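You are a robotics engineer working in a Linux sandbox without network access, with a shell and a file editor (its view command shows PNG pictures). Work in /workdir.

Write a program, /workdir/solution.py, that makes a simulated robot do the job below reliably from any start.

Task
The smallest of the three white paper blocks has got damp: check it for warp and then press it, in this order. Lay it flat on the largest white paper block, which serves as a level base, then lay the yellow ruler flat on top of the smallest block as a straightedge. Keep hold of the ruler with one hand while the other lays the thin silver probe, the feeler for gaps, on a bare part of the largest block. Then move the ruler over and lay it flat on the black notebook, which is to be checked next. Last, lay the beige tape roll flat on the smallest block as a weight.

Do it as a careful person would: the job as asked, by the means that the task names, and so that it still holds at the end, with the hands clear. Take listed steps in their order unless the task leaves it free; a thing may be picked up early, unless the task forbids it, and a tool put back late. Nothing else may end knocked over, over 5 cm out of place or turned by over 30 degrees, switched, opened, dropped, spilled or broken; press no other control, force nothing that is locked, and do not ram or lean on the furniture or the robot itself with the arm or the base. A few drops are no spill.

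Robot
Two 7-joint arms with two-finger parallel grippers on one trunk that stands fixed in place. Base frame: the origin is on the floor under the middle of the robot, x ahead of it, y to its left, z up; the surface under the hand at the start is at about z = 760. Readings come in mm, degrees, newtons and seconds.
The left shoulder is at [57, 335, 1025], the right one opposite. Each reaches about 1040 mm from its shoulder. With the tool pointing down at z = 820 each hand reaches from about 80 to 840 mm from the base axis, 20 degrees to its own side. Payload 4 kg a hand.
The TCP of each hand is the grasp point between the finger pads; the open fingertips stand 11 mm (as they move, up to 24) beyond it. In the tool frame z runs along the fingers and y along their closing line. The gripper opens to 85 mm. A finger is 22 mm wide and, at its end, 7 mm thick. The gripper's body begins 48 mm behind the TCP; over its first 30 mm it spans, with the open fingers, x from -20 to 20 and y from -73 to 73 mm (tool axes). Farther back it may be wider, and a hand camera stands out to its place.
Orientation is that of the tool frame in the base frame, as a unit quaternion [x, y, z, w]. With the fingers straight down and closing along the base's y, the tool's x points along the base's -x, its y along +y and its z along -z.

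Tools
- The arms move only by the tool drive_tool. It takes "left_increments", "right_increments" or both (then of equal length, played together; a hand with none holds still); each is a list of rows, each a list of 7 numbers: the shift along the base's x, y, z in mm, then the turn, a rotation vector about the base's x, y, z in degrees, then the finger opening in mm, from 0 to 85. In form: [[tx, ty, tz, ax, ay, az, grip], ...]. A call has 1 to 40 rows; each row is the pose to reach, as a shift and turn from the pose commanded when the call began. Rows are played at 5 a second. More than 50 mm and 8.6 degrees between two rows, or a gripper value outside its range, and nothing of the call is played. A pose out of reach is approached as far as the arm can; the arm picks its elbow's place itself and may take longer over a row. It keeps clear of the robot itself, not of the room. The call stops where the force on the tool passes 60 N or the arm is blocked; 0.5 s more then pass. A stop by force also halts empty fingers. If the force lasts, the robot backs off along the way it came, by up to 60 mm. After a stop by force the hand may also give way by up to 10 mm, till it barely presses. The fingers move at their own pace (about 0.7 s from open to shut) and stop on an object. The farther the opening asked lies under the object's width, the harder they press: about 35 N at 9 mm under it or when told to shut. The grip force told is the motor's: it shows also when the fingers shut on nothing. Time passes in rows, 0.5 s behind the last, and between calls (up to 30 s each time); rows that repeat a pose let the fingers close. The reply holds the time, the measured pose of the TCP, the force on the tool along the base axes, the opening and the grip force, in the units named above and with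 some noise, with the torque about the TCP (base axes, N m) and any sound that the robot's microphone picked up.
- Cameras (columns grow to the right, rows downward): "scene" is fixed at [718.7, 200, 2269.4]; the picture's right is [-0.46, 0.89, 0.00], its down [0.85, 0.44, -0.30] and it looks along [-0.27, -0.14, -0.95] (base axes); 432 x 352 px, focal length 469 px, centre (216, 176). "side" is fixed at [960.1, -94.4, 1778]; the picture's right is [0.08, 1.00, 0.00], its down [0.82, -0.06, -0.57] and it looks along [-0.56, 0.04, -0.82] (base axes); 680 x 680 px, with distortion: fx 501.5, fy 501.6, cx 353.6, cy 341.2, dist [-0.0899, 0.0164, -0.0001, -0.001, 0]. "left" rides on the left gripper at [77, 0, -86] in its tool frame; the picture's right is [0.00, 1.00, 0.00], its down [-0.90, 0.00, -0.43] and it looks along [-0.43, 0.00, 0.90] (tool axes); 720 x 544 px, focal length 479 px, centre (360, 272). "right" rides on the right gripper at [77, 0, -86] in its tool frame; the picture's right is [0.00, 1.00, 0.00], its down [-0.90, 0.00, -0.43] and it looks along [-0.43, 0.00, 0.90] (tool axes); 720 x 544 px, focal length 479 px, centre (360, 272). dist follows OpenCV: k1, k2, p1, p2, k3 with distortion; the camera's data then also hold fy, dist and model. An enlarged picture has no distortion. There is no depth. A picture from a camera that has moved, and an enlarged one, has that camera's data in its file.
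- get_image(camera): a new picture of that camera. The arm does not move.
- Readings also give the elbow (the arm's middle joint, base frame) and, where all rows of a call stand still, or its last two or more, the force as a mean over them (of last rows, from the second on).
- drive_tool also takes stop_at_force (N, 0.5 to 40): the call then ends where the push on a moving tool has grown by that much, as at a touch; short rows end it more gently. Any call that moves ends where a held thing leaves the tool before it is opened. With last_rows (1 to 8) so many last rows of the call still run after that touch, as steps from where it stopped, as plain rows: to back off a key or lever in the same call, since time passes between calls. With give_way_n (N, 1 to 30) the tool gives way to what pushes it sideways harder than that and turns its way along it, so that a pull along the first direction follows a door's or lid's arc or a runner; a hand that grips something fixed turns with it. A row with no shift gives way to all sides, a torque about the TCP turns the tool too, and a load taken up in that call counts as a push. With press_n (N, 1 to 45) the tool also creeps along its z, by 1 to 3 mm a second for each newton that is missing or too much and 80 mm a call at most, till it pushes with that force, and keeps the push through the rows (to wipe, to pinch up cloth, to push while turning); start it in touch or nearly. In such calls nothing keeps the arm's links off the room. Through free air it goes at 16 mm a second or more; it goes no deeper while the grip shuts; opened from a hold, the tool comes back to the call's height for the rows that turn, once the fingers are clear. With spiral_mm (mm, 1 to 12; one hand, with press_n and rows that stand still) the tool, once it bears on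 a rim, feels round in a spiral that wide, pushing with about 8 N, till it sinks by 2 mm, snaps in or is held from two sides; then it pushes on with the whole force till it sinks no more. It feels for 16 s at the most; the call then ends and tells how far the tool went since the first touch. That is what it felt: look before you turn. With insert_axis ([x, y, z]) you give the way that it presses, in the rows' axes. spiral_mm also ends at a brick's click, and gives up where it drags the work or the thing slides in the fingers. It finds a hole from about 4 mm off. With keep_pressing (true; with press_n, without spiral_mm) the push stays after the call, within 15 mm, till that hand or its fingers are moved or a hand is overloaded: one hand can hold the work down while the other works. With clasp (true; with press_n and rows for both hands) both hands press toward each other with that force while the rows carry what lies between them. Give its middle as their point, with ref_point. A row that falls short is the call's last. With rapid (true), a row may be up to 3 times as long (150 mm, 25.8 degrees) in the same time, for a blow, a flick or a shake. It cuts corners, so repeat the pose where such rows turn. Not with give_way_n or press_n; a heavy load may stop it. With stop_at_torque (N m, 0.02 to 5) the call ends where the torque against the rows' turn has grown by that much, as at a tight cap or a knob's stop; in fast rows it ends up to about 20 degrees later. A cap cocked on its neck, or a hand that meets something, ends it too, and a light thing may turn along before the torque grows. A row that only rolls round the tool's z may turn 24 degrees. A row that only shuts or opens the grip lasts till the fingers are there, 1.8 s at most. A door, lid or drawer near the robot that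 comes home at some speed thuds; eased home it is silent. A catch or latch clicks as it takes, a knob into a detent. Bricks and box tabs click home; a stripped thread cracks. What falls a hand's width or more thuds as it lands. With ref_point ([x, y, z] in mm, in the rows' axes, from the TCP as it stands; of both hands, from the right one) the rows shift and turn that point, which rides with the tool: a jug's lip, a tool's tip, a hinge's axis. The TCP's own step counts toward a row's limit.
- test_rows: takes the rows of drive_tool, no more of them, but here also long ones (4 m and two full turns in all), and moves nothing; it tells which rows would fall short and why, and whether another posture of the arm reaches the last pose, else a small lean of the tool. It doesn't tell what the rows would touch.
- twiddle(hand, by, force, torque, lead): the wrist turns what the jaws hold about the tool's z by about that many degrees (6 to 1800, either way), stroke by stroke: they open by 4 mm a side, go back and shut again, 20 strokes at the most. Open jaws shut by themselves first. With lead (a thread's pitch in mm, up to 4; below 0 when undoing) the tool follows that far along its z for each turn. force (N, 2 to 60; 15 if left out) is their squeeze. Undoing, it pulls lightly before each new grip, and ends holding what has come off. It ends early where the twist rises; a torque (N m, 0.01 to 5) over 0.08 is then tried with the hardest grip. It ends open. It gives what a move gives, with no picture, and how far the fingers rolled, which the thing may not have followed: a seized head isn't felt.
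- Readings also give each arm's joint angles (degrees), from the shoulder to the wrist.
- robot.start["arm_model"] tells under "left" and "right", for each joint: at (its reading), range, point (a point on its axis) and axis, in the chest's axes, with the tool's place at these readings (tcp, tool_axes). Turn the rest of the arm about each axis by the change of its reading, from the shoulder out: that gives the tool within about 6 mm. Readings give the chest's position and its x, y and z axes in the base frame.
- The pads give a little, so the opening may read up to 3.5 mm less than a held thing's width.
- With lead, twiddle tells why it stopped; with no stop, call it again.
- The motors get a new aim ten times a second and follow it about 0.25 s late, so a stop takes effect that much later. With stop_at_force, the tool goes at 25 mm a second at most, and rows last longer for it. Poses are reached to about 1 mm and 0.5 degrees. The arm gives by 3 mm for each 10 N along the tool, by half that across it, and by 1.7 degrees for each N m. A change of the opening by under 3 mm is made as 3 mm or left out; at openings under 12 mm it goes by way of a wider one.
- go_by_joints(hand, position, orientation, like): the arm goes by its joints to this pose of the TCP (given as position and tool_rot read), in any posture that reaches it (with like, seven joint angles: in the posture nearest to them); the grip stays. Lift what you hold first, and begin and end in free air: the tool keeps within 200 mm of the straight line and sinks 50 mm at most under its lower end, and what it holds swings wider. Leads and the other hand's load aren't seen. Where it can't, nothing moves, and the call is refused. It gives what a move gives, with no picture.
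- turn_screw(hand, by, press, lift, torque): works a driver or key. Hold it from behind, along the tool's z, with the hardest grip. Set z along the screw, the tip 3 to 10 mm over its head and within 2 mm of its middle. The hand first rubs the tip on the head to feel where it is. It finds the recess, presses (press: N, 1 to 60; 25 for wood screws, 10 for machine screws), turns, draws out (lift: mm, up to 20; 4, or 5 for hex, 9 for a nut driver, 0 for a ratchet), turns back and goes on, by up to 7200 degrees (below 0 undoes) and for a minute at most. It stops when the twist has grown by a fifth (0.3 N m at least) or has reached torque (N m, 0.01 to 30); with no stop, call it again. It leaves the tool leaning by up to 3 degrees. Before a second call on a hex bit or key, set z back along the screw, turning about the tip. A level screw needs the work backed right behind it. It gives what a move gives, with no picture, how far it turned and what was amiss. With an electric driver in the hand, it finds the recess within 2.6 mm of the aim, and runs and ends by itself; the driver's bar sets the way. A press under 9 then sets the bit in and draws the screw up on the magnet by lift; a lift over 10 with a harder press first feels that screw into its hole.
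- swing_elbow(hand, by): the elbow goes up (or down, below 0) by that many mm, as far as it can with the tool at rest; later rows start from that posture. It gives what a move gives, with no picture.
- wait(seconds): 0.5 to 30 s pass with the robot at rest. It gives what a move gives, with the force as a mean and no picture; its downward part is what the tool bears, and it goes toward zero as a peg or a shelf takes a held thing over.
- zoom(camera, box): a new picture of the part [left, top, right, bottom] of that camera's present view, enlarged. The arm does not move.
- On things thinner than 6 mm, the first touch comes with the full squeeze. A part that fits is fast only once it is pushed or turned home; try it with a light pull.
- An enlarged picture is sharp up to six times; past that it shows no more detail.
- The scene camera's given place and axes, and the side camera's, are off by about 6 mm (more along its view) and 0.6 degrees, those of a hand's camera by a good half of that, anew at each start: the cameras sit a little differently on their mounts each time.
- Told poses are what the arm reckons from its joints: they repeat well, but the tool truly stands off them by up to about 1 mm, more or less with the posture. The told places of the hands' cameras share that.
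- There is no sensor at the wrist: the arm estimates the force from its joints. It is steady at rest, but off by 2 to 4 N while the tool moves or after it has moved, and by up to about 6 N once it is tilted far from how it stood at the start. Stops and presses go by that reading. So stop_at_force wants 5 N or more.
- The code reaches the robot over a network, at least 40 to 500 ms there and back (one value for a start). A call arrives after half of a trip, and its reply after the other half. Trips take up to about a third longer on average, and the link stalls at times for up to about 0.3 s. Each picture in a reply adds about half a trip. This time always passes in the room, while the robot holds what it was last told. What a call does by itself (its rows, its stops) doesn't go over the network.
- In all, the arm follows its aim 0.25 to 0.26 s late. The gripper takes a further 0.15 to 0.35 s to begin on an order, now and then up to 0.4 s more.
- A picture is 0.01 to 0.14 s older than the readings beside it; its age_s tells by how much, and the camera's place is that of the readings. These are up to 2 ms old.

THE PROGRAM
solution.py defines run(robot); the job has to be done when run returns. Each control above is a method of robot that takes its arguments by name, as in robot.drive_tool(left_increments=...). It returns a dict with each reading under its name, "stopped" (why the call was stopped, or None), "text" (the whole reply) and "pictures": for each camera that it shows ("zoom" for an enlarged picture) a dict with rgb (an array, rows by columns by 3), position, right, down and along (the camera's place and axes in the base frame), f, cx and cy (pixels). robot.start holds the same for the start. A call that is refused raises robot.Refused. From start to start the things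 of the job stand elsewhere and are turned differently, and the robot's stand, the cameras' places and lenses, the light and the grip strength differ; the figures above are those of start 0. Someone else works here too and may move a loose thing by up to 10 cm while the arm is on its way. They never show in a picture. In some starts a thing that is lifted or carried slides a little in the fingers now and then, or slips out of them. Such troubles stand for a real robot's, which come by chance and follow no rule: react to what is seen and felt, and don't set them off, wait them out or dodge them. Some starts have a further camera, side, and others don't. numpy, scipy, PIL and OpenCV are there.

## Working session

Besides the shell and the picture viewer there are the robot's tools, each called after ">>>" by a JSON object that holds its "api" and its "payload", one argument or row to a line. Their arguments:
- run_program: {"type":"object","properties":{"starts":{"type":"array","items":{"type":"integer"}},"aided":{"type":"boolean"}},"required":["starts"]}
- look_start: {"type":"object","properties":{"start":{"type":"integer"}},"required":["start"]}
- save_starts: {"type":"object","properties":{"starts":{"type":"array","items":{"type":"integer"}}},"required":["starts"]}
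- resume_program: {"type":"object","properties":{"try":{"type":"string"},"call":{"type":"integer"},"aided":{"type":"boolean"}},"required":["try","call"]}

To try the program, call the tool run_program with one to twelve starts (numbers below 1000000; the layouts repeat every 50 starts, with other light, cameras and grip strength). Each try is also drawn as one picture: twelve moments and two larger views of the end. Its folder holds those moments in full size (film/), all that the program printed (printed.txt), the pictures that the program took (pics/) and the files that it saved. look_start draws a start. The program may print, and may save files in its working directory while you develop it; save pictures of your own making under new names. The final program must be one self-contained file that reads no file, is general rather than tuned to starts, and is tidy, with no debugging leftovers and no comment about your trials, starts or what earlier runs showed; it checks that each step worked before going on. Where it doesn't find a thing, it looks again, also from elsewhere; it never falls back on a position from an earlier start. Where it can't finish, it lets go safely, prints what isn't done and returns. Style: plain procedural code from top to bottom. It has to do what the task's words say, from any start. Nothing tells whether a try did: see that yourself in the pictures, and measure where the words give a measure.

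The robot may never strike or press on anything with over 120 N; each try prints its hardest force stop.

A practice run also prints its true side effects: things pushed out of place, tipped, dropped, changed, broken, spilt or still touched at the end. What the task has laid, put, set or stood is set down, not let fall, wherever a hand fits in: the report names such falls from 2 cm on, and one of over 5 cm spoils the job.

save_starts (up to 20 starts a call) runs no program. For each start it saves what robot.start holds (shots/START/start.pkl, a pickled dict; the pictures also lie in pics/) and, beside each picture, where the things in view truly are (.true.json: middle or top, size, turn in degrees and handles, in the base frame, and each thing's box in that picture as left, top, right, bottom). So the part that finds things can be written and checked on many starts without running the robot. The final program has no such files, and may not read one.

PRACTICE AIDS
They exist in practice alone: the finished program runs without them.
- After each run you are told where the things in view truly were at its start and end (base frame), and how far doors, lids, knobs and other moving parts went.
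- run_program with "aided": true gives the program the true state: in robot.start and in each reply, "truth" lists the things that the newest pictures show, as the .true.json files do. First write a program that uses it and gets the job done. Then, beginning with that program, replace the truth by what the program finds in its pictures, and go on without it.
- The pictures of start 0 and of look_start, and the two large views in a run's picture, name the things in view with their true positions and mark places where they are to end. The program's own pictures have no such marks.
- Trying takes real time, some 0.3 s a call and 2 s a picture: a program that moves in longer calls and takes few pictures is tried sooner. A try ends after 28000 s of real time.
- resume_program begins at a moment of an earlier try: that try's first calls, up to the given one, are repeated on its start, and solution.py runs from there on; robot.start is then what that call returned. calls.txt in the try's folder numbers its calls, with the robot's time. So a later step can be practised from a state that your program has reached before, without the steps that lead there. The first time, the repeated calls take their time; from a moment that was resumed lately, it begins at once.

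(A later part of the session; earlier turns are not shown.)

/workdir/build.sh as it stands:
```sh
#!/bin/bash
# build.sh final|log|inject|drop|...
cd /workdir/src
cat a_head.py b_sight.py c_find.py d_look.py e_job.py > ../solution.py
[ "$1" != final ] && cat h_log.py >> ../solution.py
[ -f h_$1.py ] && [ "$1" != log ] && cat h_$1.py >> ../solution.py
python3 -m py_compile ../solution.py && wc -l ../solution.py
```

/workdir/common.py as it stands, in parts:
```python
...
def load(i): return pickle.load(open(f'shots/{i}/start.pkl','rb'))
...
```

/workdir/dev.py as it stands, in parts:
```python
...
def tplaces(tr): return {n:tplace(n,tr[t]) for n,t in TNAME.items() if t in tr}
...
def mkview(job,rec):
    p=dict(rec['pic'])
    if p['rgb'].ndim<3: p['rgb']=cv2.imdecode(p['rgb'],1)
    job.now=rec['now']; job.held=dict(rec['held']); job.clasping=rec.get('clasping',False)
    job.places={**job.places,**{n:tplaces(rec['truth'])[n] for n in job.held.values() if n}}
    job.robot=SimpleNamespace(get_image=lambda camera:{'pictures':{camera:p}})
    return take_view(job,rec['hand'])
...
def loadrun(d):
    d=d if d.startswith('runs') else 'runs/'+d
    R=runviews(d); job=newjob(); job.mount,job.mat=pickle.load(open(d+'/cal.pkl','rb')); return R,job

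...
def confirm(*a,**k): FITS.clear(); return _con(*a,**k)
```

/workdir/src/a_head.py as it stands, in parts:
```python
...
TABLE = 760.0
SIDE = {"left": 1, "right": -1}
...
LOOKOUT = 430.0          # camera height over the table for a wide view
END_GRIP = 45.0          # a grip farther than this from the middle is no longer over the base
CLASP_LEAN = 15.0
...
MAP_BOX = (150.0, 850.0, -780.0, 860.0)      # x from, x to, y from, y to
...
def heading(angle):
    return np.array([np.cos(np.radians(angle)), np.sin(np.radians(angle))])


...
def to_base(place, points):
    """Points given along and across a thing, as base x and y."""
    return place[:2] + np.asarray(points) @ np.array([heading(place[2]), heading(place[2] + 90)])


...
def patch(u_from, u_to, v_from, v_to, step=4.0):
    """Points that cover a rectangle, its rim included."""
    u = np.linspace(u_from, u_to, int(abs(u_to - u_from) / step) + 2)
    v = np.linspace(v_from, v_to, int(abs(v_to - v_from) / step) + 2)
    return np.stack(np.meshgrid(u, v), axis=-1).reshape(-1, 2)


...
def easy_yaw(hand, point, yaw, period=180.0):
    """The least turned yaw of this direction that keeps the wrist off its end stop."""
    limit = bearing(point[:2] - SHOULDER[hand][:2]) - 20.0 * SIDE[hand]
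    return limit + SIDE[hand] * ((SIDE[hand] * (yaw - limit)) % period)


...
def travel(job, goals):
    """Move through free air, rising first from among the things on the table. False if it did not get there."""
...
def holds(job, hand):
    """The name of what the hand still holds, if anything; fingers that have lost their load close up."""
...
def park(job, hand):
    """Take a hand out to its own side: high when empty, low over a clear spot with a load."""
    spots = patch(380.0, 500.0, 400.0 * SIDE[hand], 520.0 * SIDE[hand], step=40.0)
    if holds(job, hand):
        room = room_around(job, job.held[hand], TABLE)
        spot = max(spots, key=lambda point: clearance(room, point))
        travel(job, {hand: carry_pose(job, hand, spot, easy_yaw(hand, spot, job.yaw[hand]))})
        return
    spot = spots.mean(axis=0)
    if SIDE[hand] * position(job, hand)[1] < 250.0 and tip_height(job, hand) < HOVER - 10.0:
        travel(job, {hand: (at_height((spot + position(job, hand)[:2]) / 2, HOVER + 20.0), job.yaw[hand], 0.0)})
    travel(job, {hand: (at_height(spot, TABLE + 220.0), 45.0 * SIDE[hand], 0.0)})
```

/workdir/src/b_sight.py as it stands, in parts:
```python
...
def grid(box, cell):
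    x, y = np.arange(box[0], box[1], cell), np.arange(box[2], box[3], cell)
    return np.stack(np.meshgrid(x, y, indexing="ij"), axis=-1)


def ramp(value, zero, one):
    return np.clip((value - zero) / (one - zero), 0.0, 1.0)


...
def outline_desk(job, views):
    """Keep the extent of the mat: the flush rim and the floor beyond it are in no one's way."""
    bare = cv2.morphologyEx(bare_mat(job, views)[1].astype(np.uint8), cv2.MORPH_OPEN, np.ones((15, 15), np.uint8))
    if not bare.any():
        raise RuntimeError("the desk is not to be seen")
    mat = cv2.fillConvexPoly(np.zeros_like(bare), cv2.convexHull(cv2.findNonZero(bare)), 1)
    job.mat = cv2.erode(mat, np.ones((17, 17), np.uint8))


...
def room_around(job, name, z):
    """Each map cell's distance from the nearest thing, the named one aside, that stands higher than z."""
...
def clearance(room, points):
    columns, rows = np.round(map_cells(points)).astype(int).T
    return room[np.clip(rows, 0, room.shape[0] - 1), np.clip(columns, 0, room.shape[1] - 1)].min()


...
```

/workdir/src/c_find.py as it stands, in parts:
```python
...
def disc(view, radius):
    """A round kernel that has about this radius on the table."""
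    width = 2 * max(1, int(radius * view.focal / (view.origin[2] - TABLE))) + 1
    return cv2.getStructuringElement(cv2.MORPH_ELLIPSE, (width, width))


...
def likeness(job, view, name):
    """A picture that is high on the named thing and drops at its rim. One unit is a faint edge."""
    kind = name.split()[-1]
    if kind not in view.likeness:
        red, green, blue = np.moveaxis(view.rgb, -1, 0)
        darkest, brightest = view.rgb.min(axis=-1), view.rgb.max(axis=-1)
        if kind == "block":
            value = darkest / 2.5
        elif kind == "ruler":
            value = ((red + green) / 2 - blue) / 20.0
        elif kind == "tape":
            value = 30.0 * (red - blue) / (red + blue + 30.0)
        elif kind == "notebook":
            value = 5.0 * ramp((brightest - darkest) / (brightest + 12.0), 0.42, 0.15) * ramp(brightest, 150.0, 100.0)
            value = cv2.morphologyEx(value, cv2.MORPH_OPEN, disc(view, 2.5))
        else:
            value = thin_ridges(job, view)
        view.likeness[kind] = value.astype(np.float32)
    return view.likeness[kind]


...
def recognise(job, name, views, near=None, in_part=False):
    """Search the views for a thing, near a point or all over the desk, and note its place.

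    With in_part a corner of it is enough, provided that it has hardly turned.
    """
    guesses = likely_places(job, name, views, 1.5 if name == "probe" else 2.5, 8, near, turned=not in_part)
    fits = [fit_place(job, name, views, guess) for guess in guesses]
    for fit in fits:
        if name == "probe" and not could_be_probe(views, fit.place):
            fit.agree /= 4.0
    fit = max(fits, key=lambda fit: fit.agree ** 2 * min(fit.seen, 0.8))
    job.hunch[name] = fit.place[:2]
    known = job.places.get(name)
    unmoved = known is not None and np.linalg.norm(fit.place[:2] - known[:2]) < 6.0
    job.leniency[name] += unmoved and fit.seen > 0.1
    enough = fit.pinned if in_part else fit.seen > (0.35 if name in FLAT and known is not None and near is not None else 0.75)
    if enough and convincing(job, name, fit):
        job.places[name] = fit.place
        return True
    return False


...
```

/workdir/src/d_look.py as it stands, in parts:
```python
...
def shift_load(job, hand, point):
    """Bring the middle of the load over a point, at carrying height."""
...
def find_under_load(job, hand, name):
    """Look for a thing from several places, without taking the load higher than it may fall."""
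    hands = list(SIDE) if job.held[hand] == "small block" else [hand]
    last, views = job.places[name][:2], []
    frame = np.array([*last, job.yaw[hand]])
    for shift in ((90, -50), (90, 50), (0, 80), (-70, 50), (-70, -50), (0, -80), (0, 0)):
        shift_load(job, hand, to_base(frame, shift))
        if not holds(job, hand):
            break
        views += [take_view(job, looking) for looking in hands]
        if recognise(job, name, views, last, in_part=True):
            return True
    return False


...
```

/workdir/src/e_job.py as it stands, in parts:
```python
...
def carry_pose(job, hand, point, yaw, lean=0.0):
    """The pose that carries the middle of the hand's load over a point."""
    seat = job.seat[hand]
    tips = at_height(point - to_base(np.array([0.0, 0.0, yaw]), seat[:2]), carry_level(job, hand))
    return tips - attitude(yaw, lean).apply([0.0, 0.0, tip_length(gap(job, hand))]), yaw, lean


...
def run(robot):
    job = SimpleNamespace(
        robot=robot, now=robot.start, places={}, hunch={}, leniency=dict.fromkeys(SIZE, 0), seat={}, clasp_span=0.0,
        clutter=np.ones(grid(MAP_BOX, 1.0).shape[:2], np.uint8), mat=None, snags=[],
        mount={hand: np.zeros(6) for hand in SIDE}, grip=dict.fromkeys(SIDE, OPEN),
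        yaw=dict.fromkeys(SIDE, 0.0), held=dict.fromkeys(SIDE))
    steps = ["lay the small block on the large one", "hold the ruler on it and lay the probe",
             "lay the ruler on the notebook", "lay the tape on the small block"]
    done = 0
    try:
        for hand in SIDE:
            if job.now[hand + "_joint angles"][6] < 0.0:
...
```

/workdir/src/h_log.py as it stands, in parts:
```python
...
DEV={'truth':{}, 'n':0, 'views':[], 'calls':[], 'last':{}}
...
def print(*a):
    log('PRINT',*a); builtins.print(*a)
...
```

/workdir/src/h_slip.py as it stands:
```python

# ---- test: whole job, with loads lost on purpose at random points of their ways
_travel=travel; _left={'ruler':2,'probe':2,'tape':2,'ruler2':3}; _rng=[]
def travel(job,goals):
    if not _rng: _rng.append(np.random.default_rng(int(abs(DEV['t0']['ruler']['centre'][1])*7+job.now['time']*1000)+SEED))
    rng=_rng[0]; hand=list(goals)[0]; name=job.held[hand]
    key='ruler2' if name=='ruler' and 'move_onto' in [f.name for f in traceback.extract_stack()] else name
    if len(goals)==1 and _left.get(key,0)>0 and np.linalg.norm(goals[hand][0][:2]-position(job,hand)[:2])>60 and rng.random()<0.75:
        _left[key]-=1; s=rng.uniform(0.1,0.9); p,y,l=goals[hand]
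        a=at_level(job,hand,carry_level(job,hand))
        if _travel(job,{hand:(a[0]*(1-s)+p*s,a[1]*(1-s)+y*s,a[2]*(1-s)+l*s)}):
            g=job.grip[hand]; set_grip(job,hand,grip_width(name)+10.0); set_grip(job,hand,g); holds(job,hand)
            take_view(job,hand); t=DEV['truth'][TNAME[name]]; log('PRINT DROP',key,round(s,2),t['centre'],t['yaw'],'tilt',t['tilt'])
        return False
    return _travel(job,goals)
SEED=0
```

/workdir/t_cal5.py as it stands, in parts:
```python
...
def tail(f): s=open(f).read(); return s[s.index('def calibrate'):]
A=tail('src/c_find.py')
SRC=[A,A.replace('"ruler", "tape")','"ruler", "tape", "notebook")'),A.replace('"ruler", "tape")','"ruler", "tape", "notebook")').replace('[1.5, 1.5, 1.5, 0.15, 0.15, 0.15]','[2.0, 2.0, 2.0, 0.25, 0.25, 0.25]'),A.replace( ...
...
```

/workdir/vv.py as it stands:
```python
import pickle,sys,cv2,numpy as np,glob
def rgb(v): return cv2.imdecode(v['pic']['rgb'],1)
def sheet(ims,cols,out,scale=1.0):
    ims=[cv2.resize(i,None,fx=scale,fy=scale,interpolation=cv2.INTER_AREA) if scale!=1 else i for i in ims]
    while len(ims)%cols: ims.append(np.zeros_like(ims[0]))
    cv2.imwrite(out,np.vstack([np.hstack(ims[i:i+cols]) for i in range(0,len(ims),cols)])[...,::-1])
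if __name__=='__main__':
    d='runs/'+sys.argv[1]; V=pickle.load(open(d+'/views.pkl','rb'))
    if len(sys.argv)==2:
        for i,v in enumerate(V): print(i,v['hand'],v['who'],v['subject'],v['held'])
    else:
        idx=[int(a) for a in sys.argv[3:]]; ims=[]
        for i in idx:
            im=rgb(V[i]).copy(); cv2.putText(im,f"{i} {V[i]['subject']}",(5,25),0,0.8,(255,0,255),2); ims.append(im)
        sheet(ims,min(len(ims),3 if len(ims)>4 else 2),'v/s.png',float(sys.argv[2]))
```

```bash
cd /workdir && export OMP_NUM_THREADS=1 && python3 - <<'EOF'
import re
def sub(f,a,b):
    s=open(f).read(); assert s.count(a)==1,(f,a,s.count(a)); open(f,'w').write(s.replace(a,b))
sub('src/c_find.py','fit.agree ** 2 * min(fit.seen, 0.8))','fit.agree ** 2 * min(fit.seen, 0.4 + fit.seen / 2))')
sub('src/a_head.py','''END_GRIP = 45.0 ''','''DESK_MARGIN = 55.0       # how far inside the mat a load stays, lest it slip and reach the floor
END_GRIP = 45.0 ''')
sub('src/a_head.py','''    """Take a hand out to its own side: high when empty, low over a clear spot with a load."""
    spots = patch(380.0, 500.0, 400.0 * SIDE[hand], 520.0 * SIDE[hand], step=40.0)
    if holds(job, hand):
        room = room_around(job, job.held[hand], TABLE)
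        spot = max(spots, key=lambda point: clearance(room, point))
        travel(job, {hand: carry_pose(job, hand, spot, easy_yaw(hand, spot, job.yaw[hand]))})
        return
    spot = spots.mean(axis=0)
''','''    """Take a hand out to its own side: high when empty, low over a clear spot of the desk with a load."""
    if holds(job, hand):
        room, here = room_around(job, job.held[hand], TABLE), job.places[job.held[hand]][:2]
        spots = [over_desk(job, spot) for spot in patch(420.0, 600.0, 380.0 * SIDE[hand], 500.0 * SIDE[hand], step=30.0)]
        spot = max(spots, key=lambda point: min(clearance(room, point), 60.0) - np.linalg.norm(point - here) / 8)
        travel(job, {hand: carry_pose(job, hand, spot, easy_yaw(hand, spot, job.yaw[hand]))})
        return
    spot = np.array([440.0, 460.0 * SIDE[hand]])
''')
sub('src/b_sight.py','''    if not bare.any():
        raise RuntimeError("the desk is not to be seen")
    mat = cv2.fillConvexPoly(np.zeros_like(bare), cv2.convexHull(cv2.findNonZero(bare)), 1)
    job.mat = cv2.erode(mat, np.ones((17, 17), np.uint8))
''','''    if bare.mean() < 0.05:
        raise RuntimeError("the desk is not to be seen")
    mat = cv2.fillConvexPoly(np.zeros_like(bare), cv2.convexHull(cv2.findNonZero(bare)), 1)
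    inland = cv2.distanceTransform(mat, cv2.DIST_L2, 5)
    job.mat = (inland > 8.0).astype(np.uint8)
    job.safe_spots = grid(MAP_BOX, 10.0)[inland[::10, ::10] > DESK_MARGIN]


def over_desk(job, point):
    """The spot nearest to a point from which a load that slips would stay on the desk."""
    return job.safe_spots[np.argmin(np.linalg.norm(job.safe_spots - point, axis=1))]
''')
sub('src/d_look.py','shift_load(job, hand, to_base(frame, shift))','shift_load(job, hand, over_desk(job, to_base(frame, shift)))')
sub('src/e_job.py','mat=None, snags=[],','mat=None, safe_spots=None, snags=[],')
EOF
sed -n '305,318p;352,385p' runs/022_start124/log.txt | cut -c1-180; grep -n "view .* notebook" runs/022_start124/log.txt
```

```text
   confirm ruler True [479.6, 200.5, 88.1, 778.2] ERR [-1.4, -1.5, 0.1, -0.4] cpu 0.1 seen 0.13 agree 1.00 worst 1.00 pin 0 at [480.0, 201.0, 88.0, 778.0]
    160 t267.7 shut_on |l [480.6, 200.4, 781.5] y88 F[-1.1, -0.6, 2.2] g46.4 j47 
    161 t269.1 set_grip |l [479.4, 200.6, 783.2] y88 F[-3.5, -0.4, 8.5] g33.6 j48 
        >> ruler [479.0, 202.0, 780.0] -92.0 tilt 2
    162 t270.9 try_pinch |l [480.3, 200.8, 816.2] y88 F[0.2, -0.4, -1.9] g33.6 j50 
        >> ruler [481.0, 202.0, 813.0] -92.0 tilt 2
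  -> try_pinch True
lay_on left notebook
    163 t273.1 lay_on |l [448.5, 396.7, 818.3] y95 F[-0.3, -1.0, 0.6] g33.6 j68 
        >> ruler [448.0, 398.0, 815.0] -85.0 tilt 2
    view 49 left still_there notebook
   confirm notebook False [449.2, 396.3, 94.4, 760.0] ERR [-3.8, -2.7, 0.4, 0.0] cpu 0.1 seen 0.30 agree 0.64 worst 0.35 pin 0 at [446.0, 396.0, 94.0, 760.0]
PRINT The notebook is not under the ruler as it should be.
find_under_load left notebook
    182 t295.8 set_grip |l [421.4, 486.1, 796.1] y94 F[-2.6, -1.4, 9.7] g34.0 j78 
    183 t297.1 try_pinch |l [421.3, 485.7, 816.1] y94 F[-1.0, -1.0, -1.1] g34.0 j80 
        >> ruler [421.0, 485.0, 794.0] -85.0 tilt 0
  -> try_pinch True
lay_on left notebook
    184 t298.6 lay_on |l [449.1, 398.5, 818.8] y94 F[0.0, -0.1, -0.2] g34.0 j67 
        >> ruler [449.0, 398.0, 797.0] -85.0 tilt 0
    view 56 left still_there notebook
   confirm notebook False [449.2, 398.0, 94.6, 760.0] ERR [-3.8, -1.0, 0.6, 0.0] cpu 0.1 seen 0.31 agree 0.64 worst 0.37 pin 0 at [453.0, 398.0, 94.0, 760.0]
PRINT The notebook is not under the ruler as it should be.
find_under_load left notebook
    186 t300.4 shift_load |l [491.4, 492.6, 818.5] y94 F[-0.2, -0.4, -0.2] g34.0 j80 
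        >> ruler [492.0, 492.0, 797.0] -85.0 tilt 0
    view 57 left find_under_load notebook
   recognise notebook False [449.2, 398.0, 94.6, 760.0] ERR [-3.8, -1.0, 0.6, 0.0] cpu 0.3 seen 0.08 agree 1.00 worst 1.00 pin 0 at [422.0, 394.0, 95.0, 760.0]
    188 t302.3 shift_load |l [393.0, 483.9, 819.4] y94 F[-1.0, -0.5, 0.1] g34.0 j81 
        >> ruler [393.0, 484.0, 797.0] -85.0 tilt 0
    view 58 left find_under_load notebook
   recognise notebook False [449.2, 398.0, 94.6, 760.0] ERR [-3.8, -1.0, 0.6, 0.0] cpu 0.4 seen 0.15 agree 1.00 worst 1.00 pin 0 at [454.0, 396.0, 94.0, 760.0]
    190 t304.4 shift_load |l [369.2, 392.3, 819.0] y94 F[0.6, 0.5, 0.7] g34.0 j67 
        >> ruler [369.0, 392.0, 797.0] -85.0 tilt 0
    view 59 left find_under_load notebook
   recognise notebook False [449.2, 398.0, 94.6, 760.0] ERR [-3.8, -1.0, 0.6, 0.0] cpu 0.5 seen 0.15 agree 1.00 worst 1.00 pin 0 at [454.0, 396.0, 94.0, 760.0]
    192 t306.5 shift_load |l [405.4, 324.6, 818.5] y94 F[-1.3, -0.1, 0.3] g34.0 j56 
        >> ruler [405.0, 324.0, 797.0] -85.0 tilt 0
    view 60 left find_under_load notebook
   recognise notebook False [449.2, 398.0, 94.6, 760.0] ERR [-3.8, -1.0, 0.6, 0.0] cpu 0.7 seen 0.25 agree 1.00 worst 1.00 pin 0 at [449.0, 397.0, 94.0, 760.0]
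    194 t308.8 shift_load |l [503.9, 332.6, 818.2] y94 F[-0.5, 0.0, 0.6] g34.0 j61 
        >> ruler [504.0, 332.0, 796.0] -85.0 tilt 0
    view 61 left find_under_load notebook
   recognise notebook False [449.2, 398.0, 94.6, 760.0] ERR [-3.8, -1.0, 0.6, 0.0] cpu 0.8 seen 0.32 agree 1.00 worst 1.00 pin 0 at [449.0, 397.0, 94.0, 760.0]
    196 t311.2 shift_load |l [529.4, 404.4, 819.1] y94 F[-0.1, -0.3, -0.2] g34.0 j71 
        >> ruler [529.0, 404.0, 797.0] -85.0 tilt 0
    view 62 left find_under_load notebook
289:    view 45 left travel notebook
315:    view 49 left still_there notebook
321:    view 50 left find_under_load notebook
329:    view 51 left travel notebook
334:    view 52 left find notebook
359:    view 56 left still_there notebook
365:    view 57 left find_under_load notebook
369:    view 58 left find_under_load notebook
373:    view 59 left find_under_load notebook
377:    view 60 left find_under_load notebook
381:    view 61 left find_under_load notebook
385:    view 62 left find_under_load notebook
389:    view 63 left find_under_load notebook
393:    view 64 left still_there notebook
399:    view 65 left still_there notebook
406:    view 66 left locate notebook
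```

```bash
cd /workdir && export OMP_NUM_THREADS=1 && timeout 100 python3 vv.py 022_start124 0.6 49 56 57 58 64 65; sed -n '386,410p' runs/022_start124/log.txt | cut -c1-170
```

```text
   recognise notebook False [449.2, 398.0, 94.6, 760.0] ERR [-3.8, -1.0, 0.6, 0.0] cpu 0.8 seen 0.32 agree 1.00 worst 1.00 pin 0 at [449.0, 397.0, 94.0, 760.0]
    198 t313.8 shift_load |l [449.0, 398.4, 819.3] y95 F[1.0, -0.8, 0.3] g34.0 j68 
        >> ruler [449.0, 398.0, 798.0] -85.0 tilt 0
    view 63 left find_under_load notebook
   recognise notebook True [452.0, 397.1, 94.3, 760.0] ERR [-1.0, -1.9, 0.3, 0.0] cpu 1.3 seen 0.63 agree 0.95 worst 0.83 pin 1 at [452.0, 397.0, 94.0, 760.0]
    200 t316.0 lay_on |l [452.0, 397.4, 819.3] y94 F[0.2, -0.4, 0.0] g34.0 j68 
        >> ruler [452.0, 397.0, 797.0] -85.0 tilt 0
    view 64 left still_there notebook
   confirm notebook True [453.2, 397.1, 94.4, 760.0] ERR [0.2, -1.9, 0.4, 0.0] cpu 0.1 seen 0.32 agree 0.64 worst 0.32 pin 0 at [453.0, 397.0, 94.0, 760.0]
    202 t317.1 lay_on |l [453.1, 398.0, 818.2] y94 F[0.2, -0.4, -0.2] g34.0 j68 
        >> ruler [453.0, 398.0, 796.0] -85.0 tilt 0
    203 t319.7 touch_down |l [453.3, 397.3, 796.3] y94 F[0.0, -0.9, 1.2] g34.0 j66 stopped in row 10 (left hand): touch
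        >> ruler [453.0, 397.0, 775.0] -86.0 tilt 0
    view 65 left still_there notebook
   confirm notebook True [453.5, 397.0, 94.4, 760.0] ERR [0.5, -2.0, 0.4, 0.0] cpu 0.1 seen 0.18 agree 0.54 worst 0.00 pin 0 at [454.0, 397.0, 94.0, 760.0]
  -> lay_on True
    205 t321.4 set_grip |l [453.2, 397.4, 796.3] y94 F[-0.2, -0.9, 0.8] g45.6 j66 
    206 t323.1 let_go |l [453.4, 398.3, 866.5] y94 F[-0.8, -0.5, 0.3] g45.6 j72 
locate left notebook ruler
    207 t325.9 locate |l [417.9, 384.6, 1053.8] y19 F[0.7, -1.2, 0.0] g85.2 j149 
    view 66 left locate notebook
   confirm notebook True [449.5, 398.0, 94.5, 760.0] ERR [-3.5, -1.0, 0.5, 0.0] cpu 0.1 seen 0.86 agree 1.00 worst 1.00 pin 1 at [450.0, 398.0, 95.0, 760.0]
   confirm ruler True [452.3, 397.2, 94.2, 772.5] ERR [-0.7, 0.2, 0.2, -0.1] cpu 0.1 seen 1.00 agree 0.99 worst 0.89 pin 1 at [452.0, 397.0, 94.0, 772.0]
    209 t327.6 park |l [440.7, 459.8, 980.1] y45 F[-0.6, 0.3, 0.6] g85.2 j131 
locate right large block small block probe
```

View /workdir/v/s.png

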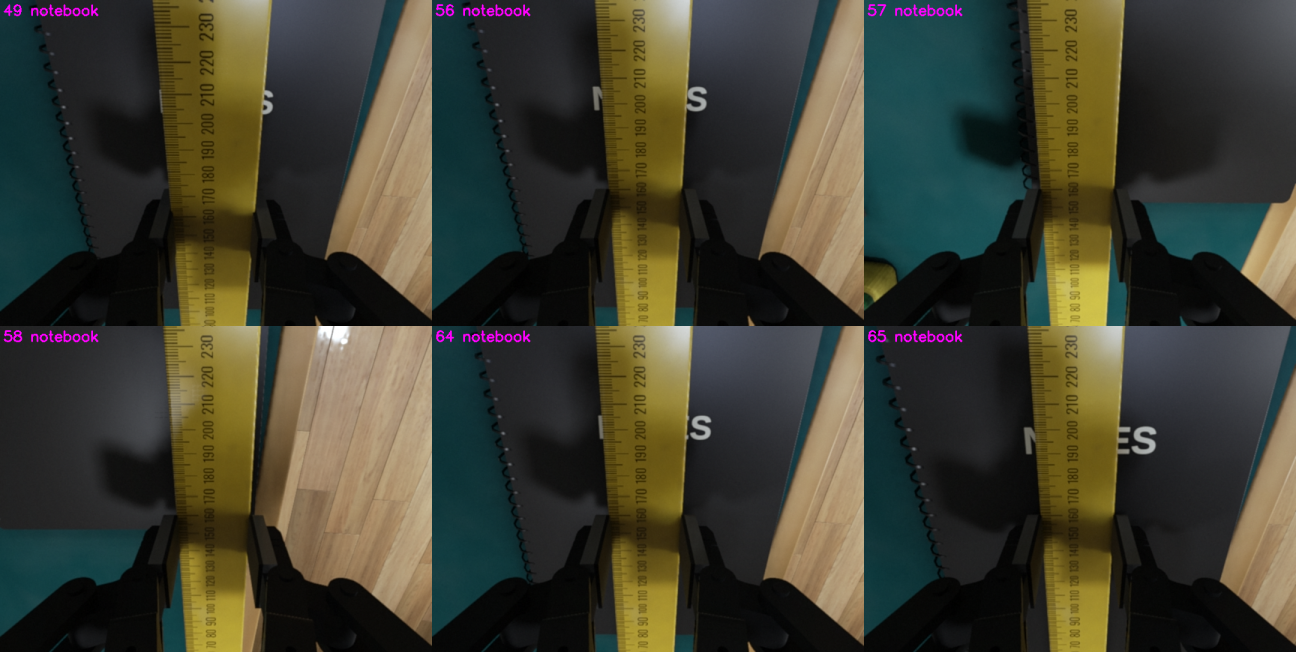

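```bash
cd /workdir && export OMP_NUM_THREADS=1 && cat > t_nb.py <<'EOF'
import sys
from dev import *
from multiprocessing import Pool
cv2.setNumThreads(1)
def variants(view):
    red,green,blue=np.moveaxis(view.rgb,-1,0); darkest,brightest=view.rgb.min(-1),view.rgb.max(-1)
    out={}
    def fin(c): return cv2.morphologyEx((5.0*c*ramp(brightest,150.0,100.0)).astype(np.float32),cv2.MORPH_OPEN,disc(view,2.5))
    out['now']=fin(ramp((brightest-darkest)/(brightest+12.0),0.42,0.15))
    w=np.maximum(red,green)
    out['rg']=fin(ramp((w-darkest)/(w+12.0),0.42,0.15))
    out['rg35']=fin(ramp((w-darkest)/(w+12.0),0.38,0.13))
    return out
def one(d):
    if not os.path.exists(d+'/calls.pkl'): return []
    R,job=loadrun(d); out=[]; rng=np.random.default_rng(0)
    for c in pickle.load(open(d+'/calls.pkl','rb')):
        if c['fn']!='confirm' or c['name']!='notebook': continue
        r=R[c['views'][-1]]; T=tplaces(r['truth'])
        if np.linalg.norm((c['before']['notebook']-T['notebook'])[:2])>8: continue
        job.places={k:x.copy() for k,x in T.items()}; V=[mkview(job,R[i]) for i in c['views']]; t=T['notebook'].copy(); t[3]=760
        g=t+[*rng.normal(0,1.5,2),rng.normal(0,0.6),0]; N=[t+[*(rng.uniform(30,90)*heading(t[2]+a+rng.normal(0,4))),rng.normal(0,1.5),0] for a in (0,45,90,180,225,270)]
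        res={}
        for k,L in variants(V[0]).items():
            V[0].likeness['notebook']=L; job.places['notebook']=g.copy(); ok=confirm(job,'notebook',V); f=job.fits[0]; e=np.linalg.norm((f.place-t)[:2]); a=f.agree; neg=0
            for n in N:
                job.places['notebook']=n.copy(); neg+=bool(confirm(job,'notebook',V))
            res[k]=(ok,a,e,neg)
        out.append((d[5:],c['views'][0],res))
    return out
if __name__=='__main__':
    with Pool(2) as p: O=sum(p.map(one,sorted(sum((glob.glob('runs/'+g) for g in sys.argv[1:]),[]))),[])
    for k in O[0][2]:
        A=np.array([o[2][k] for o in O],float)
        print(k,len(O),'pass',A[:,0].sum(),'agree pct',np.round(np.percentile(A[:,1],[0,2,5,10,50]),2),'err',np.round(np.percentile(A[:,2],[50,90,100]),1),'false',A[:,3].sum(),[(o[0],o[1]) for o in O if not o[2][k][0]][:8])
EOF
timeout 560 python3 t_nb.py '01[3-9]_*' '02[0-2]_*'
```

```text
now 192 pass 174.0 agree pct [0.44 0.63 0.72 0.89 1.  ] err [3.  4.5 6.3] false 114.0 [('014_start61', 28), ('015_start66', 30), ('018_start100', 29), ('018_start100', 38), ('018_start66', 58), ('018_start75', 37), ('018_start75', 45), ('018_start75', 46)]
rg 192 pass 177.0 agree pct [0.44 0.65 0.73 0.9  1.  ] err [3.1 4.5 6.3] false 115.0 [('015_start66', 30), ('018_start100', 38), ('018_start66', 58), ('018_start75', 37), ('018_start75', 45), ('018_start75', 46), ('018_start78', 30), ('018_start78', 39)]
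rg35 192 pass 175.0 agree pct [0.44 0.64 0.71 0.9  1.  ] err [3.  4.6 6.4] false 112.0 [('015_start66', 30), ('018_start100', 29), ('018_start100', 38), ('018_start66', 58), ('018_start75', 37), ('018_start75', 45), ('018_start75', 46), ('018_start78', 30)]
```

```bash
cd /workdir && export OMP_NUM_THREADS=1 && python3 - <<'EOF'
def sub(f,a,b):
    s=open(f).read(); assert s.count(a)==1,(f,a,s.count(a)); open(f,'w').write(s.replace(a,b))
sub('src/c_find.py','''            value = 5.0 * ramp((brightest - darkest) / (brightest + 12.0), 0.42, 0.15) * ramp(brightest, 150.0, 100.0)
''','''            level = np.maximum(red, green)      # blue is left out: the cover has a bluish sheen
            value = 5.0 * ramp((level - darkest) / (level + 12.0), 0.42, 0.15) * ramp(brightest, 150.0, 100.0)
''')
sub('src/h_slip.py','SEED=0','SEED=1')
sub('src/h_slip.py',"np.random.default_rng(int(abs(DEV['t0']['ruler']['centre'][1])*7+job.now['time']*1000)+SEED)","np.random.default_rng(int(abs(sum(DEV['t0']['postcard block']['centre']))*7+job.now['left_position'][0]*10)+SEED)")
sub('src/h_slip.py',">60 and rng.random()<0.75",">40 and rng.random()<0.7")
EOF
cat t_survey.py | head -30; ./build.sh slip; (timeout 1500 python3 t_survey.py '02[0-2]_*' > v/survey.log 2>&1 &)
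```

```text
import sys
from dev import *
from multiprocessing import Pool
cv2.setNumThreads(1)
def err(n,p,t):
    e=p-t; e[2]=0 if n=='tape' else wrap(e[2],360 if n=='probe' else 180); return np.round(e[:3],1).tolist()
def one(d):
    R=runviews(d); job=newjob(); job.mount,job.mat=pickle.load(open(d+'/cal.pkl','rb')); ns=sum(1 for r in R[:8] if r['who'][-1]=='survey'); V=[mkview(job,r) for r in R[:ns]]
    T=tplaces(R[ns-1]['truth']); out=[]; t1=time.process_time()
    for n in sys.argv[2:] or SIZE:
        ok=recognise(job,n,V)
        good=[f for f in job.fits if np.linalg.norm((f.place-T[n])[:2])<8 and abs(err(n,f.place,T[n])[2])<5]; bad=[f for f in job.fits if not any(f is g for g in good)]
        fm=lambda f:f"s{f.seen:.2f} a{f.agree:.2f} c{f.score:.2f}"
        out.append((n,f"{d[5:]:12s}{n:12s}{ok!s:6s}{fm(good[0]) if good else 'MISSED'} w{good[0].swell if good else 0:.1f} {err(n,job.places[n],T[n]) if ok else ''} | rival {fm(max(bad,key=lambda f:f.agree*min(f.seen,.8)))} | {fm(max(bad,key=lambda f:f.score))} {time.process_time()-t1:.1f}s")); t1=time.process_time()
    return out
if __name__=='__main__':
    with Pool(2) as p: O=sum(p.map(one,sorted(glob.glob('runs/'+sys.argv[1]))),[])
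    for n in SIZE:
        for m,o in O:
            if m==n: print(o)
1458 ../solution.py
```

>>> {"api": "run_program", "payload": {
  "starts": [122,123,126,127,128,129],
  "aided": true
}}

```text
start 122: the program ran to its end; ended at 286 s after 186 calls; force stops 0; side effects: none; picture: runs/023_start122/film.png
truly, at the start (base frame, mm): postcard block middle [482.0, -247.0, 765.0], turned 95.0 degrees; large paper block middle [530.0, 50.0, 765.0], turned -90.0 degrees; ruler middle [610.0, 350.0, 761.0], turned -90.0 degrees; stirring probe middle [659.0, -134.0, 764.0], turned 77.0 degrees; notebook middle [541.0, 613.0, 766.0], turned -88.0 degrees; masking tape middle [484.0, -458.0, 772.0], turned -138.0 degrees; burnt sienna tube middle [728.0, -238.0, 768.0], turned -94.0 degrees; arylide yellow deep half pan middle [767.0, 267.0, 765.0], turned 4.0 degrees; quinacridone gold half pan middle [748.0, 210.0, 765.0], turned 12.0 degrees; palette tin middle [730.0, -120.0, 767.0], turned -90.0 degrees; cerulean blue tube middle [734.0, -275.0, 768.0], turned -87.0 degrees; watercolor block middle [745.0, 450.0, 765.0], turned -87.0 degrees; quinacridone burnt orange half pan middle [764.0, 225.0, 765.0], turned -55.0 degrees; quinacridone red half pan middle [766.0, 200.0, 765.0], turned -98.0 degrees; naphthol red half pan middle [758.0, 180.0, 765.0], turned -92.0 degrees; burnt sienna tube cap middle [765.0, -240.0, 770.0], turned -94.0 degrees
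truly, at the end (base frame, mm): postcard block middle [531.0, 90.0, 775.0], turned 92.0 degrees; large paper block middle [530.0, 50.0, 765.0], turned -90.0 degrees; ruler middle [523.0, 611.0, 774.0], turned -157.0 degrees; stirring probe middle [528.0, -43.0, 773.0], turned 179.0 degrees; notebook middle [541.0, 613.0, 766.0], turned -88.0 degrees; masking tape middle [530.0, 92.0, 792.0], turned -136.0 degrees; sponge middle [715.0, 605.0, 776.0]; watercolor block middle [745.0, 450.0, 765.0], turned -87.0 degrees; fine marker middle [734.0, -347.0, 765.0], turned -96.0 degrees; pencil middle [760.0, -420.0, 764.0], turned 6.0 degrees; cerulean blue tube middle [734.0, -275.0, 768.0], turned -87.0 degrees; burnt sienna tube middle [728.0, -238.0, 768.0], turned -94.0 degrees; marker cap middle [784.0, -351.0, 765.0], turned -96.0 degrees; cerulean blue tube cap middle [771.0, -273.0, 770.0], turned -87.0 degrees; arylide yellow deep half pan middle [767.0, 267.0, 765.0], turned 4.0 degrees; burnt sienna tube cap middle [765.0, -240.0, 770.0], turned -94.0 degrees
truly, parts that move: palette tin lid turns from 0 (shut) to 182 (open) degrees: 182 at the start, 182 to 182 on the way, 182 at the end
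The probe is not in the right hand.
The ruler is not in the left hand.
The probe is not in the right hand.
The ruler is not in the left hand.
The tape is not in the right hand.
The tape is not in the right hand.
Done.

start 123: the program ran to its end; ended at 416 s after 301 calls; force stops 0; side effects: none; picture: runs/023_start123/film.png
truly, at the start (base frame, mm): postcard block middle [504.0, -194.0, 765.0], turned 66.0 degrees; large paper block middle [530.0, 50.0, 765.0], turned -90.0 degrees; ruler middle [610.0, 350.0, 761.0], turned -90.0 degrees; stirring probe middle [626.0, -178.0, 764.0], turned -67.0 degrees; notebook middle [483.0, 327.0, 766.0], turned 2.0 degrees; masking tape middle [495.0, -415.0, 772.0], turned -68.0 degrees; burnt sienna tube middle [728.0, -238.0, 768.0], turned -94.0 degrees; cerulean blue tube middle [734.0, -275.0, 768.0], turned -87.0 degrees; palette tin middle [730.0, -120.0, 767.0], turned -90.0 degrees; burnt sienna tube cap middle [765.0, -240.0, 770.0], turned -94.0 degrees; fine marker middle [734.0, -347.0, 765.0], turned -96.0 degrees; cerulean blue tube cap middle [771.0, -273.0, 770.0], turned -87.0 degrees; marker cap middle [784.0, -351.0, 765.0], turned -96.0 degrees; palette tin lid middle [803.0, -120.0, 766.0], turned to 182.0 degrees (shut 0.0, open 182.0); pencil middle [760.0, -420.0, 764.0], turned 6.0 degrees; quinacridone gold half pan middle [748.0, 210.0, 765.0], turned 12.0 degrees
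truly, at the end (base frame, mm): postcard block middle [529.0, 89.0, 775.0], turned 88.0 degrees; large paper block middle [530.0, 50.0, 765.0], turned -90.0 degrees; ruler middle [486.0, 339.0, 774.0], turned -89.0 degrees; stirring probe middle [525.0, -43.0, 773.0], turned 0.0 degrees; notebook middle [483.0, 327.0, 766.0], turned 2.0 degrees; masking tape middle [528.0, 88.0, 792.0], turned -71.0 degrees; sponge middle [715.0, 605.0, 776.0]; watercolor block middle [745.0, 450.0, 765.0], turned -87.0 degrees; fine marker middle [734.0, -347.0, 765.0], turned -96.0 degrees; pencil middle [760.0, -420.0, 764.0], turned 6.0 degrees; cerulean blue tube middle [734.0, -275.0, 768.0], turned -87.0 degrees; burnt sienna tube middle [728.0, -238.0, 768.0], turned -94.0 degrees; marker cap middle [784.0, -351.0, 765.0], turned -96.0 degrees; cerulean blue tube cap middle [771.0, -273.0, 770.0], turned -87.0 degrees; arylide yellow deep half pan middle [767.0, 267.0, 765.0], turned 4.0 degrees; burnt sienna tube cap middle [765.0, -240.0, 770.0], turned -94.0 degrees
truly, parts that move: palette tin lid turns from 0 (shut) to 182 (open) degrees: 182 at the start, 182 to 182 on the way, 182 at the end
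The probe is not in the right hand.
The ruler is not in the left hand.
The ruler is not in the left hand.
The ruler is not in the left hand.
The ruler is not in the left hand.
The probe is not in the right hand.
The ruler is not in the left hand.
The ruler is not in the left hand.
The ruler is not in the left hand.
The ruler is not in the left hand.
The ruler is not in the left hand.
The tape is not in the right hand.
The tape is not in the right hand.
Done.

start 126: the program ran to its end; ended at 298 s after 181 calls; force stops 0; side effects: none; picture: runs/023_start126/film.png
truly, at the start (base frame, mm): postcard block middle [520.0, -200.0, 765.0], turned -90.0 degrees; large paper block middle [496.0, 39.0, 765.0], turned 98.0 degrees; ruler middle [610.0, 350.0, 761.0], turned -90.0 degrees; stirring probe middle [635.0, -234.0, 764.0], turned 115.0 degrees; notebook middle [503.0, 371.0, 766.0], turned -6.0 degrees; masking tape middle [520.0, -423.0, 772.0], turned -49.0 degrees; quinacridone gold half pan middle [748.0, 210.0, 765.0], turned 12.0 degrees; naphthol red half pan middle [758.0, 180.0, 765.0], turned -92.0 degrees; alizarin crimson half pan middle [758.0, 159.0, 765.0], turned -91.0 degrees; ultramarine blue half pan middle [757.0, 132.0, 765.0], turned -84.0 degrees; quinacridone burnt orange half pan middle [764.0, 225.0, 765.0], turned -55.0 degrees; quinacridone red half pan middle [766.0, 200.0, 765.0], turned -98.0 degrees; quinacridone gold tube middle [734.0, 56.0, 766.0], turned 3.0 degrees; french ultramarine half pan middle [753.0, 108.0, 765.0], turned -84.0 degrees; burnt sienna tube middle [728.0, -238.0, 768.0], turned -94.0 degrees; cerulean blue tube middle [734.0, -275.0, 768.0], turned -87.0 degrees
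truly, at the end (base frame, mm): postcard block middle [493.0, 78.0, 775.0], turned -83.0 degrees; large paper block middle [496.0, 39.0, 765.0], turned 98.0 degrees; ruler middle [507.0, 373.0, 774.0], turned -96.0 degrees; stirring probe middle [505.0, -59.0, 773.0], turned -172.0 degrees; notebook middle [503.0, 371.0, 766.0], turned -6.0 degrees; masking tape middle [491.0, 76.0, 792.0], turned -49.0 degrees; sponge middle [715.0, 605.0, 776.0]; watercolor block middle [745.0, 450.0, 765.0], turned -87.0 degrees; fine marker middle [734.0, -347.0, 765.0], turned -96.0 degrees; pencil middle [760.0, -420.0, 764.0], turned 6.0 degrees; cerulean blue tube middle [734.0, -275.0, 768.0], turned -87.0 degrees; burnt sienna tube middle [728.0, -238.0, 768.0], turned -94.0 degrees; marker cap middle [784.0, -351.0, 765.0], turned -96.0 degrees; cerulean blue tube cap middle [771.0, -273.0, 770.0], turned -87.0 degrees; arylide yellow deep half pan middle [767.0, 267.0, 765.0], turned 4.0 degrees; burnt sienna tube cap middle [765.0, -240.0, 770.0], turned -94.0 degrees
truly, parts that move: palette tin lid turns from 0 (shut) to 182 (open) degrees: 182 at the start, 182 to 182 on the way, 182 at the end
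The probe is not in the right hand.
The fingers met something beside the ruler.
The ruler is not in the left hand.
The ruler is not in the left hand.
The ruler is not in the left hand.
Done.

start 127: the program ran to its end; ended at 372 s after 237 calls; force stops 0; side effects: none; picture: runs/023_start127/film.png
truly, at the start (base frame, mm): postcard block middle [488.0, -186.0, 765.0], turned 5.0 degrees; large paper block middle [474.0, 29.0, 765.0], turned 155.0 degrees; ruler middle [460.0, 229.0, 761.0], turned 1.0 degrees; stirring probe middle [576.0, -349.0, 764.0], turned -86.0 degrees; notebook middle [459.0, 447.0, 766.0], turned -52.0 degrees; masking tape middle [467.0, -382.0, 772.0], turned -143.0 degrees; burnt sienna tube middle [678.0, -238.0, 768.0], turned -94.0 degrees; cerulean blue tube middle [684.0, -275.0, 768.0], turned -87.0 degrees; palette tin middle [680.0, -120.0, 767.0], turned -90.0 degrees; burnt sienna tube cap middle [715.0, -240.0, 770.0], turned -94.0 degrees; cerulean blue tube cap middle [721.0, -273.0, 770.0], turned -87.0 degrees; fine marker middle [684.0, -347.0, 765.0], turned -96.0 degrees; palette tin lid middle [753.0, -120.0, 766.0], turned to 182.0 degrees (shut 0.0, open 182.0); quinacridone gold tube middle [684.0, 56.0, 766.0], turned 3.0 degrees; french ultramarine half pan middle [703.0, 108.0, 765.0], turned -84.0 degrees; marker cap middle [734.0, -352.0, 765.0], turned -96.0 degrees
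truly, at the end (base frame, mm): postcard block middle [467.0, 70.0, 775.0], turned -24.0 degrees; large paper block middle [505.0, 53.0, 765.0], turned 154.0 degrees; ruler middle [461.0, 444.0, 774.0], turned 38.0 degrees; stirring probe middle [595.0, 9.0, 773.0], turned -116.0 degrees; notebook middle [459.0, 447.0, 766.0], turned -52.0 degrees; masking tape middle [466.0, 69.0, 792.0], turned 149.0 degrees; watercolor block middle [695.0, 450.0, 765.0], turned -87.0 degrees; sponge middle [665.0, 605.0, 776.0]; fine marker middle [684.0, -347.0, 765.0], turned -96.0 degrees; pencil middle [710.0, -420.0, 764.0], turned 6.0 degrees; cerulean blue tube middle [684.0, -275.0, 768.0], turned -87.0 degrees; marker cap middle [734.0, -352.0, 765.0], turned -96.0 degrees; burnt sienna tube middle [678.0, -238.0, 768.0], turned -94.0 degrees; cerulean blue tube cap middle [721.0, -273.0, 770.0], turned -87.0 degrees; arylide yellow deep half pan middle [717.0, 266.0, 765.0], turned 4.0 degrees; burnt sienna tube cap middle [715.0, -240.0, 770.0], turned -94.0 degrees
truly, parts that move: palette tin lid turns from 0 (shut) to 182 (open) degrees: 182 at the start, 182 to 182 on the way, 182 at the end
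The ruler is not in the left hand.
The ruler is not in the left hand.
The ruler is not in the left hand.
The ruler is not in the left hand.
The ruler is not in the left hand.
The ruler is not in the left hand.
The tape is not in the right hand.
The tape is not in the right hand.
Done.

start 128: the program ran to its end; ended at 423 s after 259 calls; force stops 0; side effects: stock notebook was pushed out of place; large block was pushed out of place; picture: runs/023_start128/film.png
truly, at the start (base frame, mm): postcard block middle [516.0, -329.0, 765.0], turned -83.0 degrees; large paper block middle [519.0, 31.0, 765.0], turned -83.0 degrees; ruler middle [610.0, 350.0, 761.0], turned -90.0 degrees; stirring probe middle [647.0, -211.0, 764.0], turned -93.0 degrees; notebook middle [489.0, 333.0, 766.0], turned 173.0 degrees; masking tape middle [491.0, -516.0, 772.0], turned -164.0 degrees; quinacridone gold tube middle [734.0, 56.0, 766.0], turned 3.0 degrees; french ultramarine half pan middle [753.0, 108.0, 765.0], turned -84.0 degrees; ultramarine blue half pan middle [757.0, 132.0, 765.0], turned -84.0 degrees; alizarin crimson half pan middle [758.0, 159.0, 765.0], turned -91.0 degrees; sap green half pan middle [755.0, 88.0, 765.0], turned -92.0 degrees; quinacridone gold half pan middle [748.0, 210.0, 765.0], turned 12.0 degrees; naphthol red half pan middle [758.0, 180.0, 765.0], turned -92.0 degrees; leaf green half pan middle [755.0, 65.0, 765.0], turned -88.0 degrees; quinacridone red half pan middle [767.0, 199.0, 765.0], turned -98.0 degrees; quinacridone burnt orange half pan middle [764.0, 225.0, 765.0], turned -56.0 degrees
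truly, at the end (base frame, mm): postcard block middle [500.0, 329.0, 775.0], turned -90.0 degrees; large paper block middle [498.0, 289.0, 765.0], turned -88.0 degrees; ruler middle [467.0, 548.0, 774.0], turned -108.0 degrees; stirring probe middle [501.0, 190.0, 773.0], turned 2.0 degrees; notebook middle [471.0, 523.0, 766.0], turned -178.0 degrees; masking tape middle [498.0, 306.0, 792.0], turned -167.0 degrees; sponge middle [715.0, 605.0, 776.0]; watercolor block middle [745.0, 450.0, 765.0], turned -87.0 degrees; fine marker middle [734.0, -347.0, 765.0], turned -96.0 degrees; pencil middle [760.0, -420.0, 764.0], turned 6.0 degrees; cerulean blue tube middle [734.0, -275.0, 768.0], turned -87.0 degrees; burnt sienna tube middle [728.0, -238.0, 768.0], turned -94.0 degrees; marker cap middle [784.0, -352.0, 765.0], turned -96.0 degrees; cerulean blue tube cap middle [771.0, -273.0, 770.0], turned -87.0 degrees; arylide yellow deep half pan middle [767.0, 266.0, 765.0], turned 4.0 degrees; burnt sienna tube cap middle [765.0, -240.0, 770.0], turned -94.0 degrees
truly, parts that move: palette tin lid turns from 0 (shut) to 182 (open) degrees: 182 at the start, 182 to 182 on the way, 182 at the end
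A hand met something beside the small block.
The probe is not in the right hand.
The ruler is not in the left hand.
The notebook is not under the ruler as it should be.
The ruler is not in the left hand.
The small block is not under the tape as it should be.
Stopped: the tape is out of reach. Not done: lay the tape on the small block.

start 129: the program ran to its end; ended at 282 s after 177 calls; force stops 0; side effects: none; picture: runs/023_start129/film.png
truly, at the start (base frame, mm): postcard block middle [420.0, -250.0, 765.0], turned -90.0 degrees; large paper block middle [430.0, 0.0, 765.0], turned -90.0 degrees; ruler middle [510.0, 300.0, 761.0], turned -90.0 degrees; stirring probe middle [510.0, -250.0, 764.0], turned -90.0 degrees; notebook middle [381.0, 523.0, 766.0], turned -12.0 degrees; masking tape middle [479.0, -434.0, 772.0], turned -150.0 degrees; burnt sienna tube middle [628.0, -288.0, 768.0], turned -94.0 degrees; cerulean blue tube middle [634.0, -325.0, 768.0], turned -87.0 degrees; burnt sienna tube cap middle [665.0, -290.0, 770.0], turned -94.0 degrees; palette tin middle [630.0, -170.0, 767.0], turned -90.0 degrees; fine marker middle [634.0, -397.0, 765.0], turned -96.0 degrees; cerulean blue tube cap middle [671.0, -323.0, 770.0], turned -87.0 degrees; quinacridone gold half pan middle [648.0, 160.0, 765.0], turned 12.0 degrees; arylide yellow deep half pan middle [667.0, 216.0, 765.0], turned 4.0 degrees; quinacridone burnt orange half pan middle [664.0, 175.0, 765.0], turned -56.0 degrees; quinacridone red half pan middle [667.0, 149.0, 765.0], turned -98.0 degrees
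truly, at the end (base frame, mm): postcard block middle [431.0, 38.0, 775.0], turned -89.0 degrees; large paper block middle [430.0, 0.0, 765.0], turned -90.0 degrees; ruler middle [392.0, 520.0, 774.0], turned -102.0 degrees; stirring probe middle [429.0, -100.0, 773.0], turned 0.0 degrees; notebook middle [387.0, 522.0, 766.0], turned -12.0 degrees; masking tape middle [429.0, 35.0, 792.0], turned -151.0 degrees; sponge middle [615.0, 555.0, 776.0]; fine marker middle [634.0, -397.0, 765.0], turned -96.0 degrees; watercolor block middle [645.0, 400.0, 765.0], turned -87.0 degrees; pencil middle [660.0, -470.0, 764.0], turned 6.0 degrees; cerulean blue tube middle [634.0, -325.0, 768.0], turned -87.0 degrees; burnt sienna tube middle [628.0, -288.0, 768.0], turned -94.0 degrees; marker cap middle [684.0, -402.0, 765.0], turned -96.0 degrees; cerulean blue tube cap middle [671.0, -323.0, 770.0], turned -87.0 degrees; burnt sienna tube cap middle [665.0, -290.0, 770.0], turned -94.0 degrees; round brush middle [743.0, 401.0, 764.0], turned 91.0 degrees
truly, parts that move: palette tin lid turns from 0 (shut) to 182 (open) degrees: 182 at the start, 182 to 182 on the way, 182 at the end
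The ruler is not in the left hand.
The ruler is not in the left hand.
The ruler is not in the left hand.
The ruler is not in the left hand.
The notebook is not under the ruler as it should be.
The ruler is not in the left hand.
Done.
```

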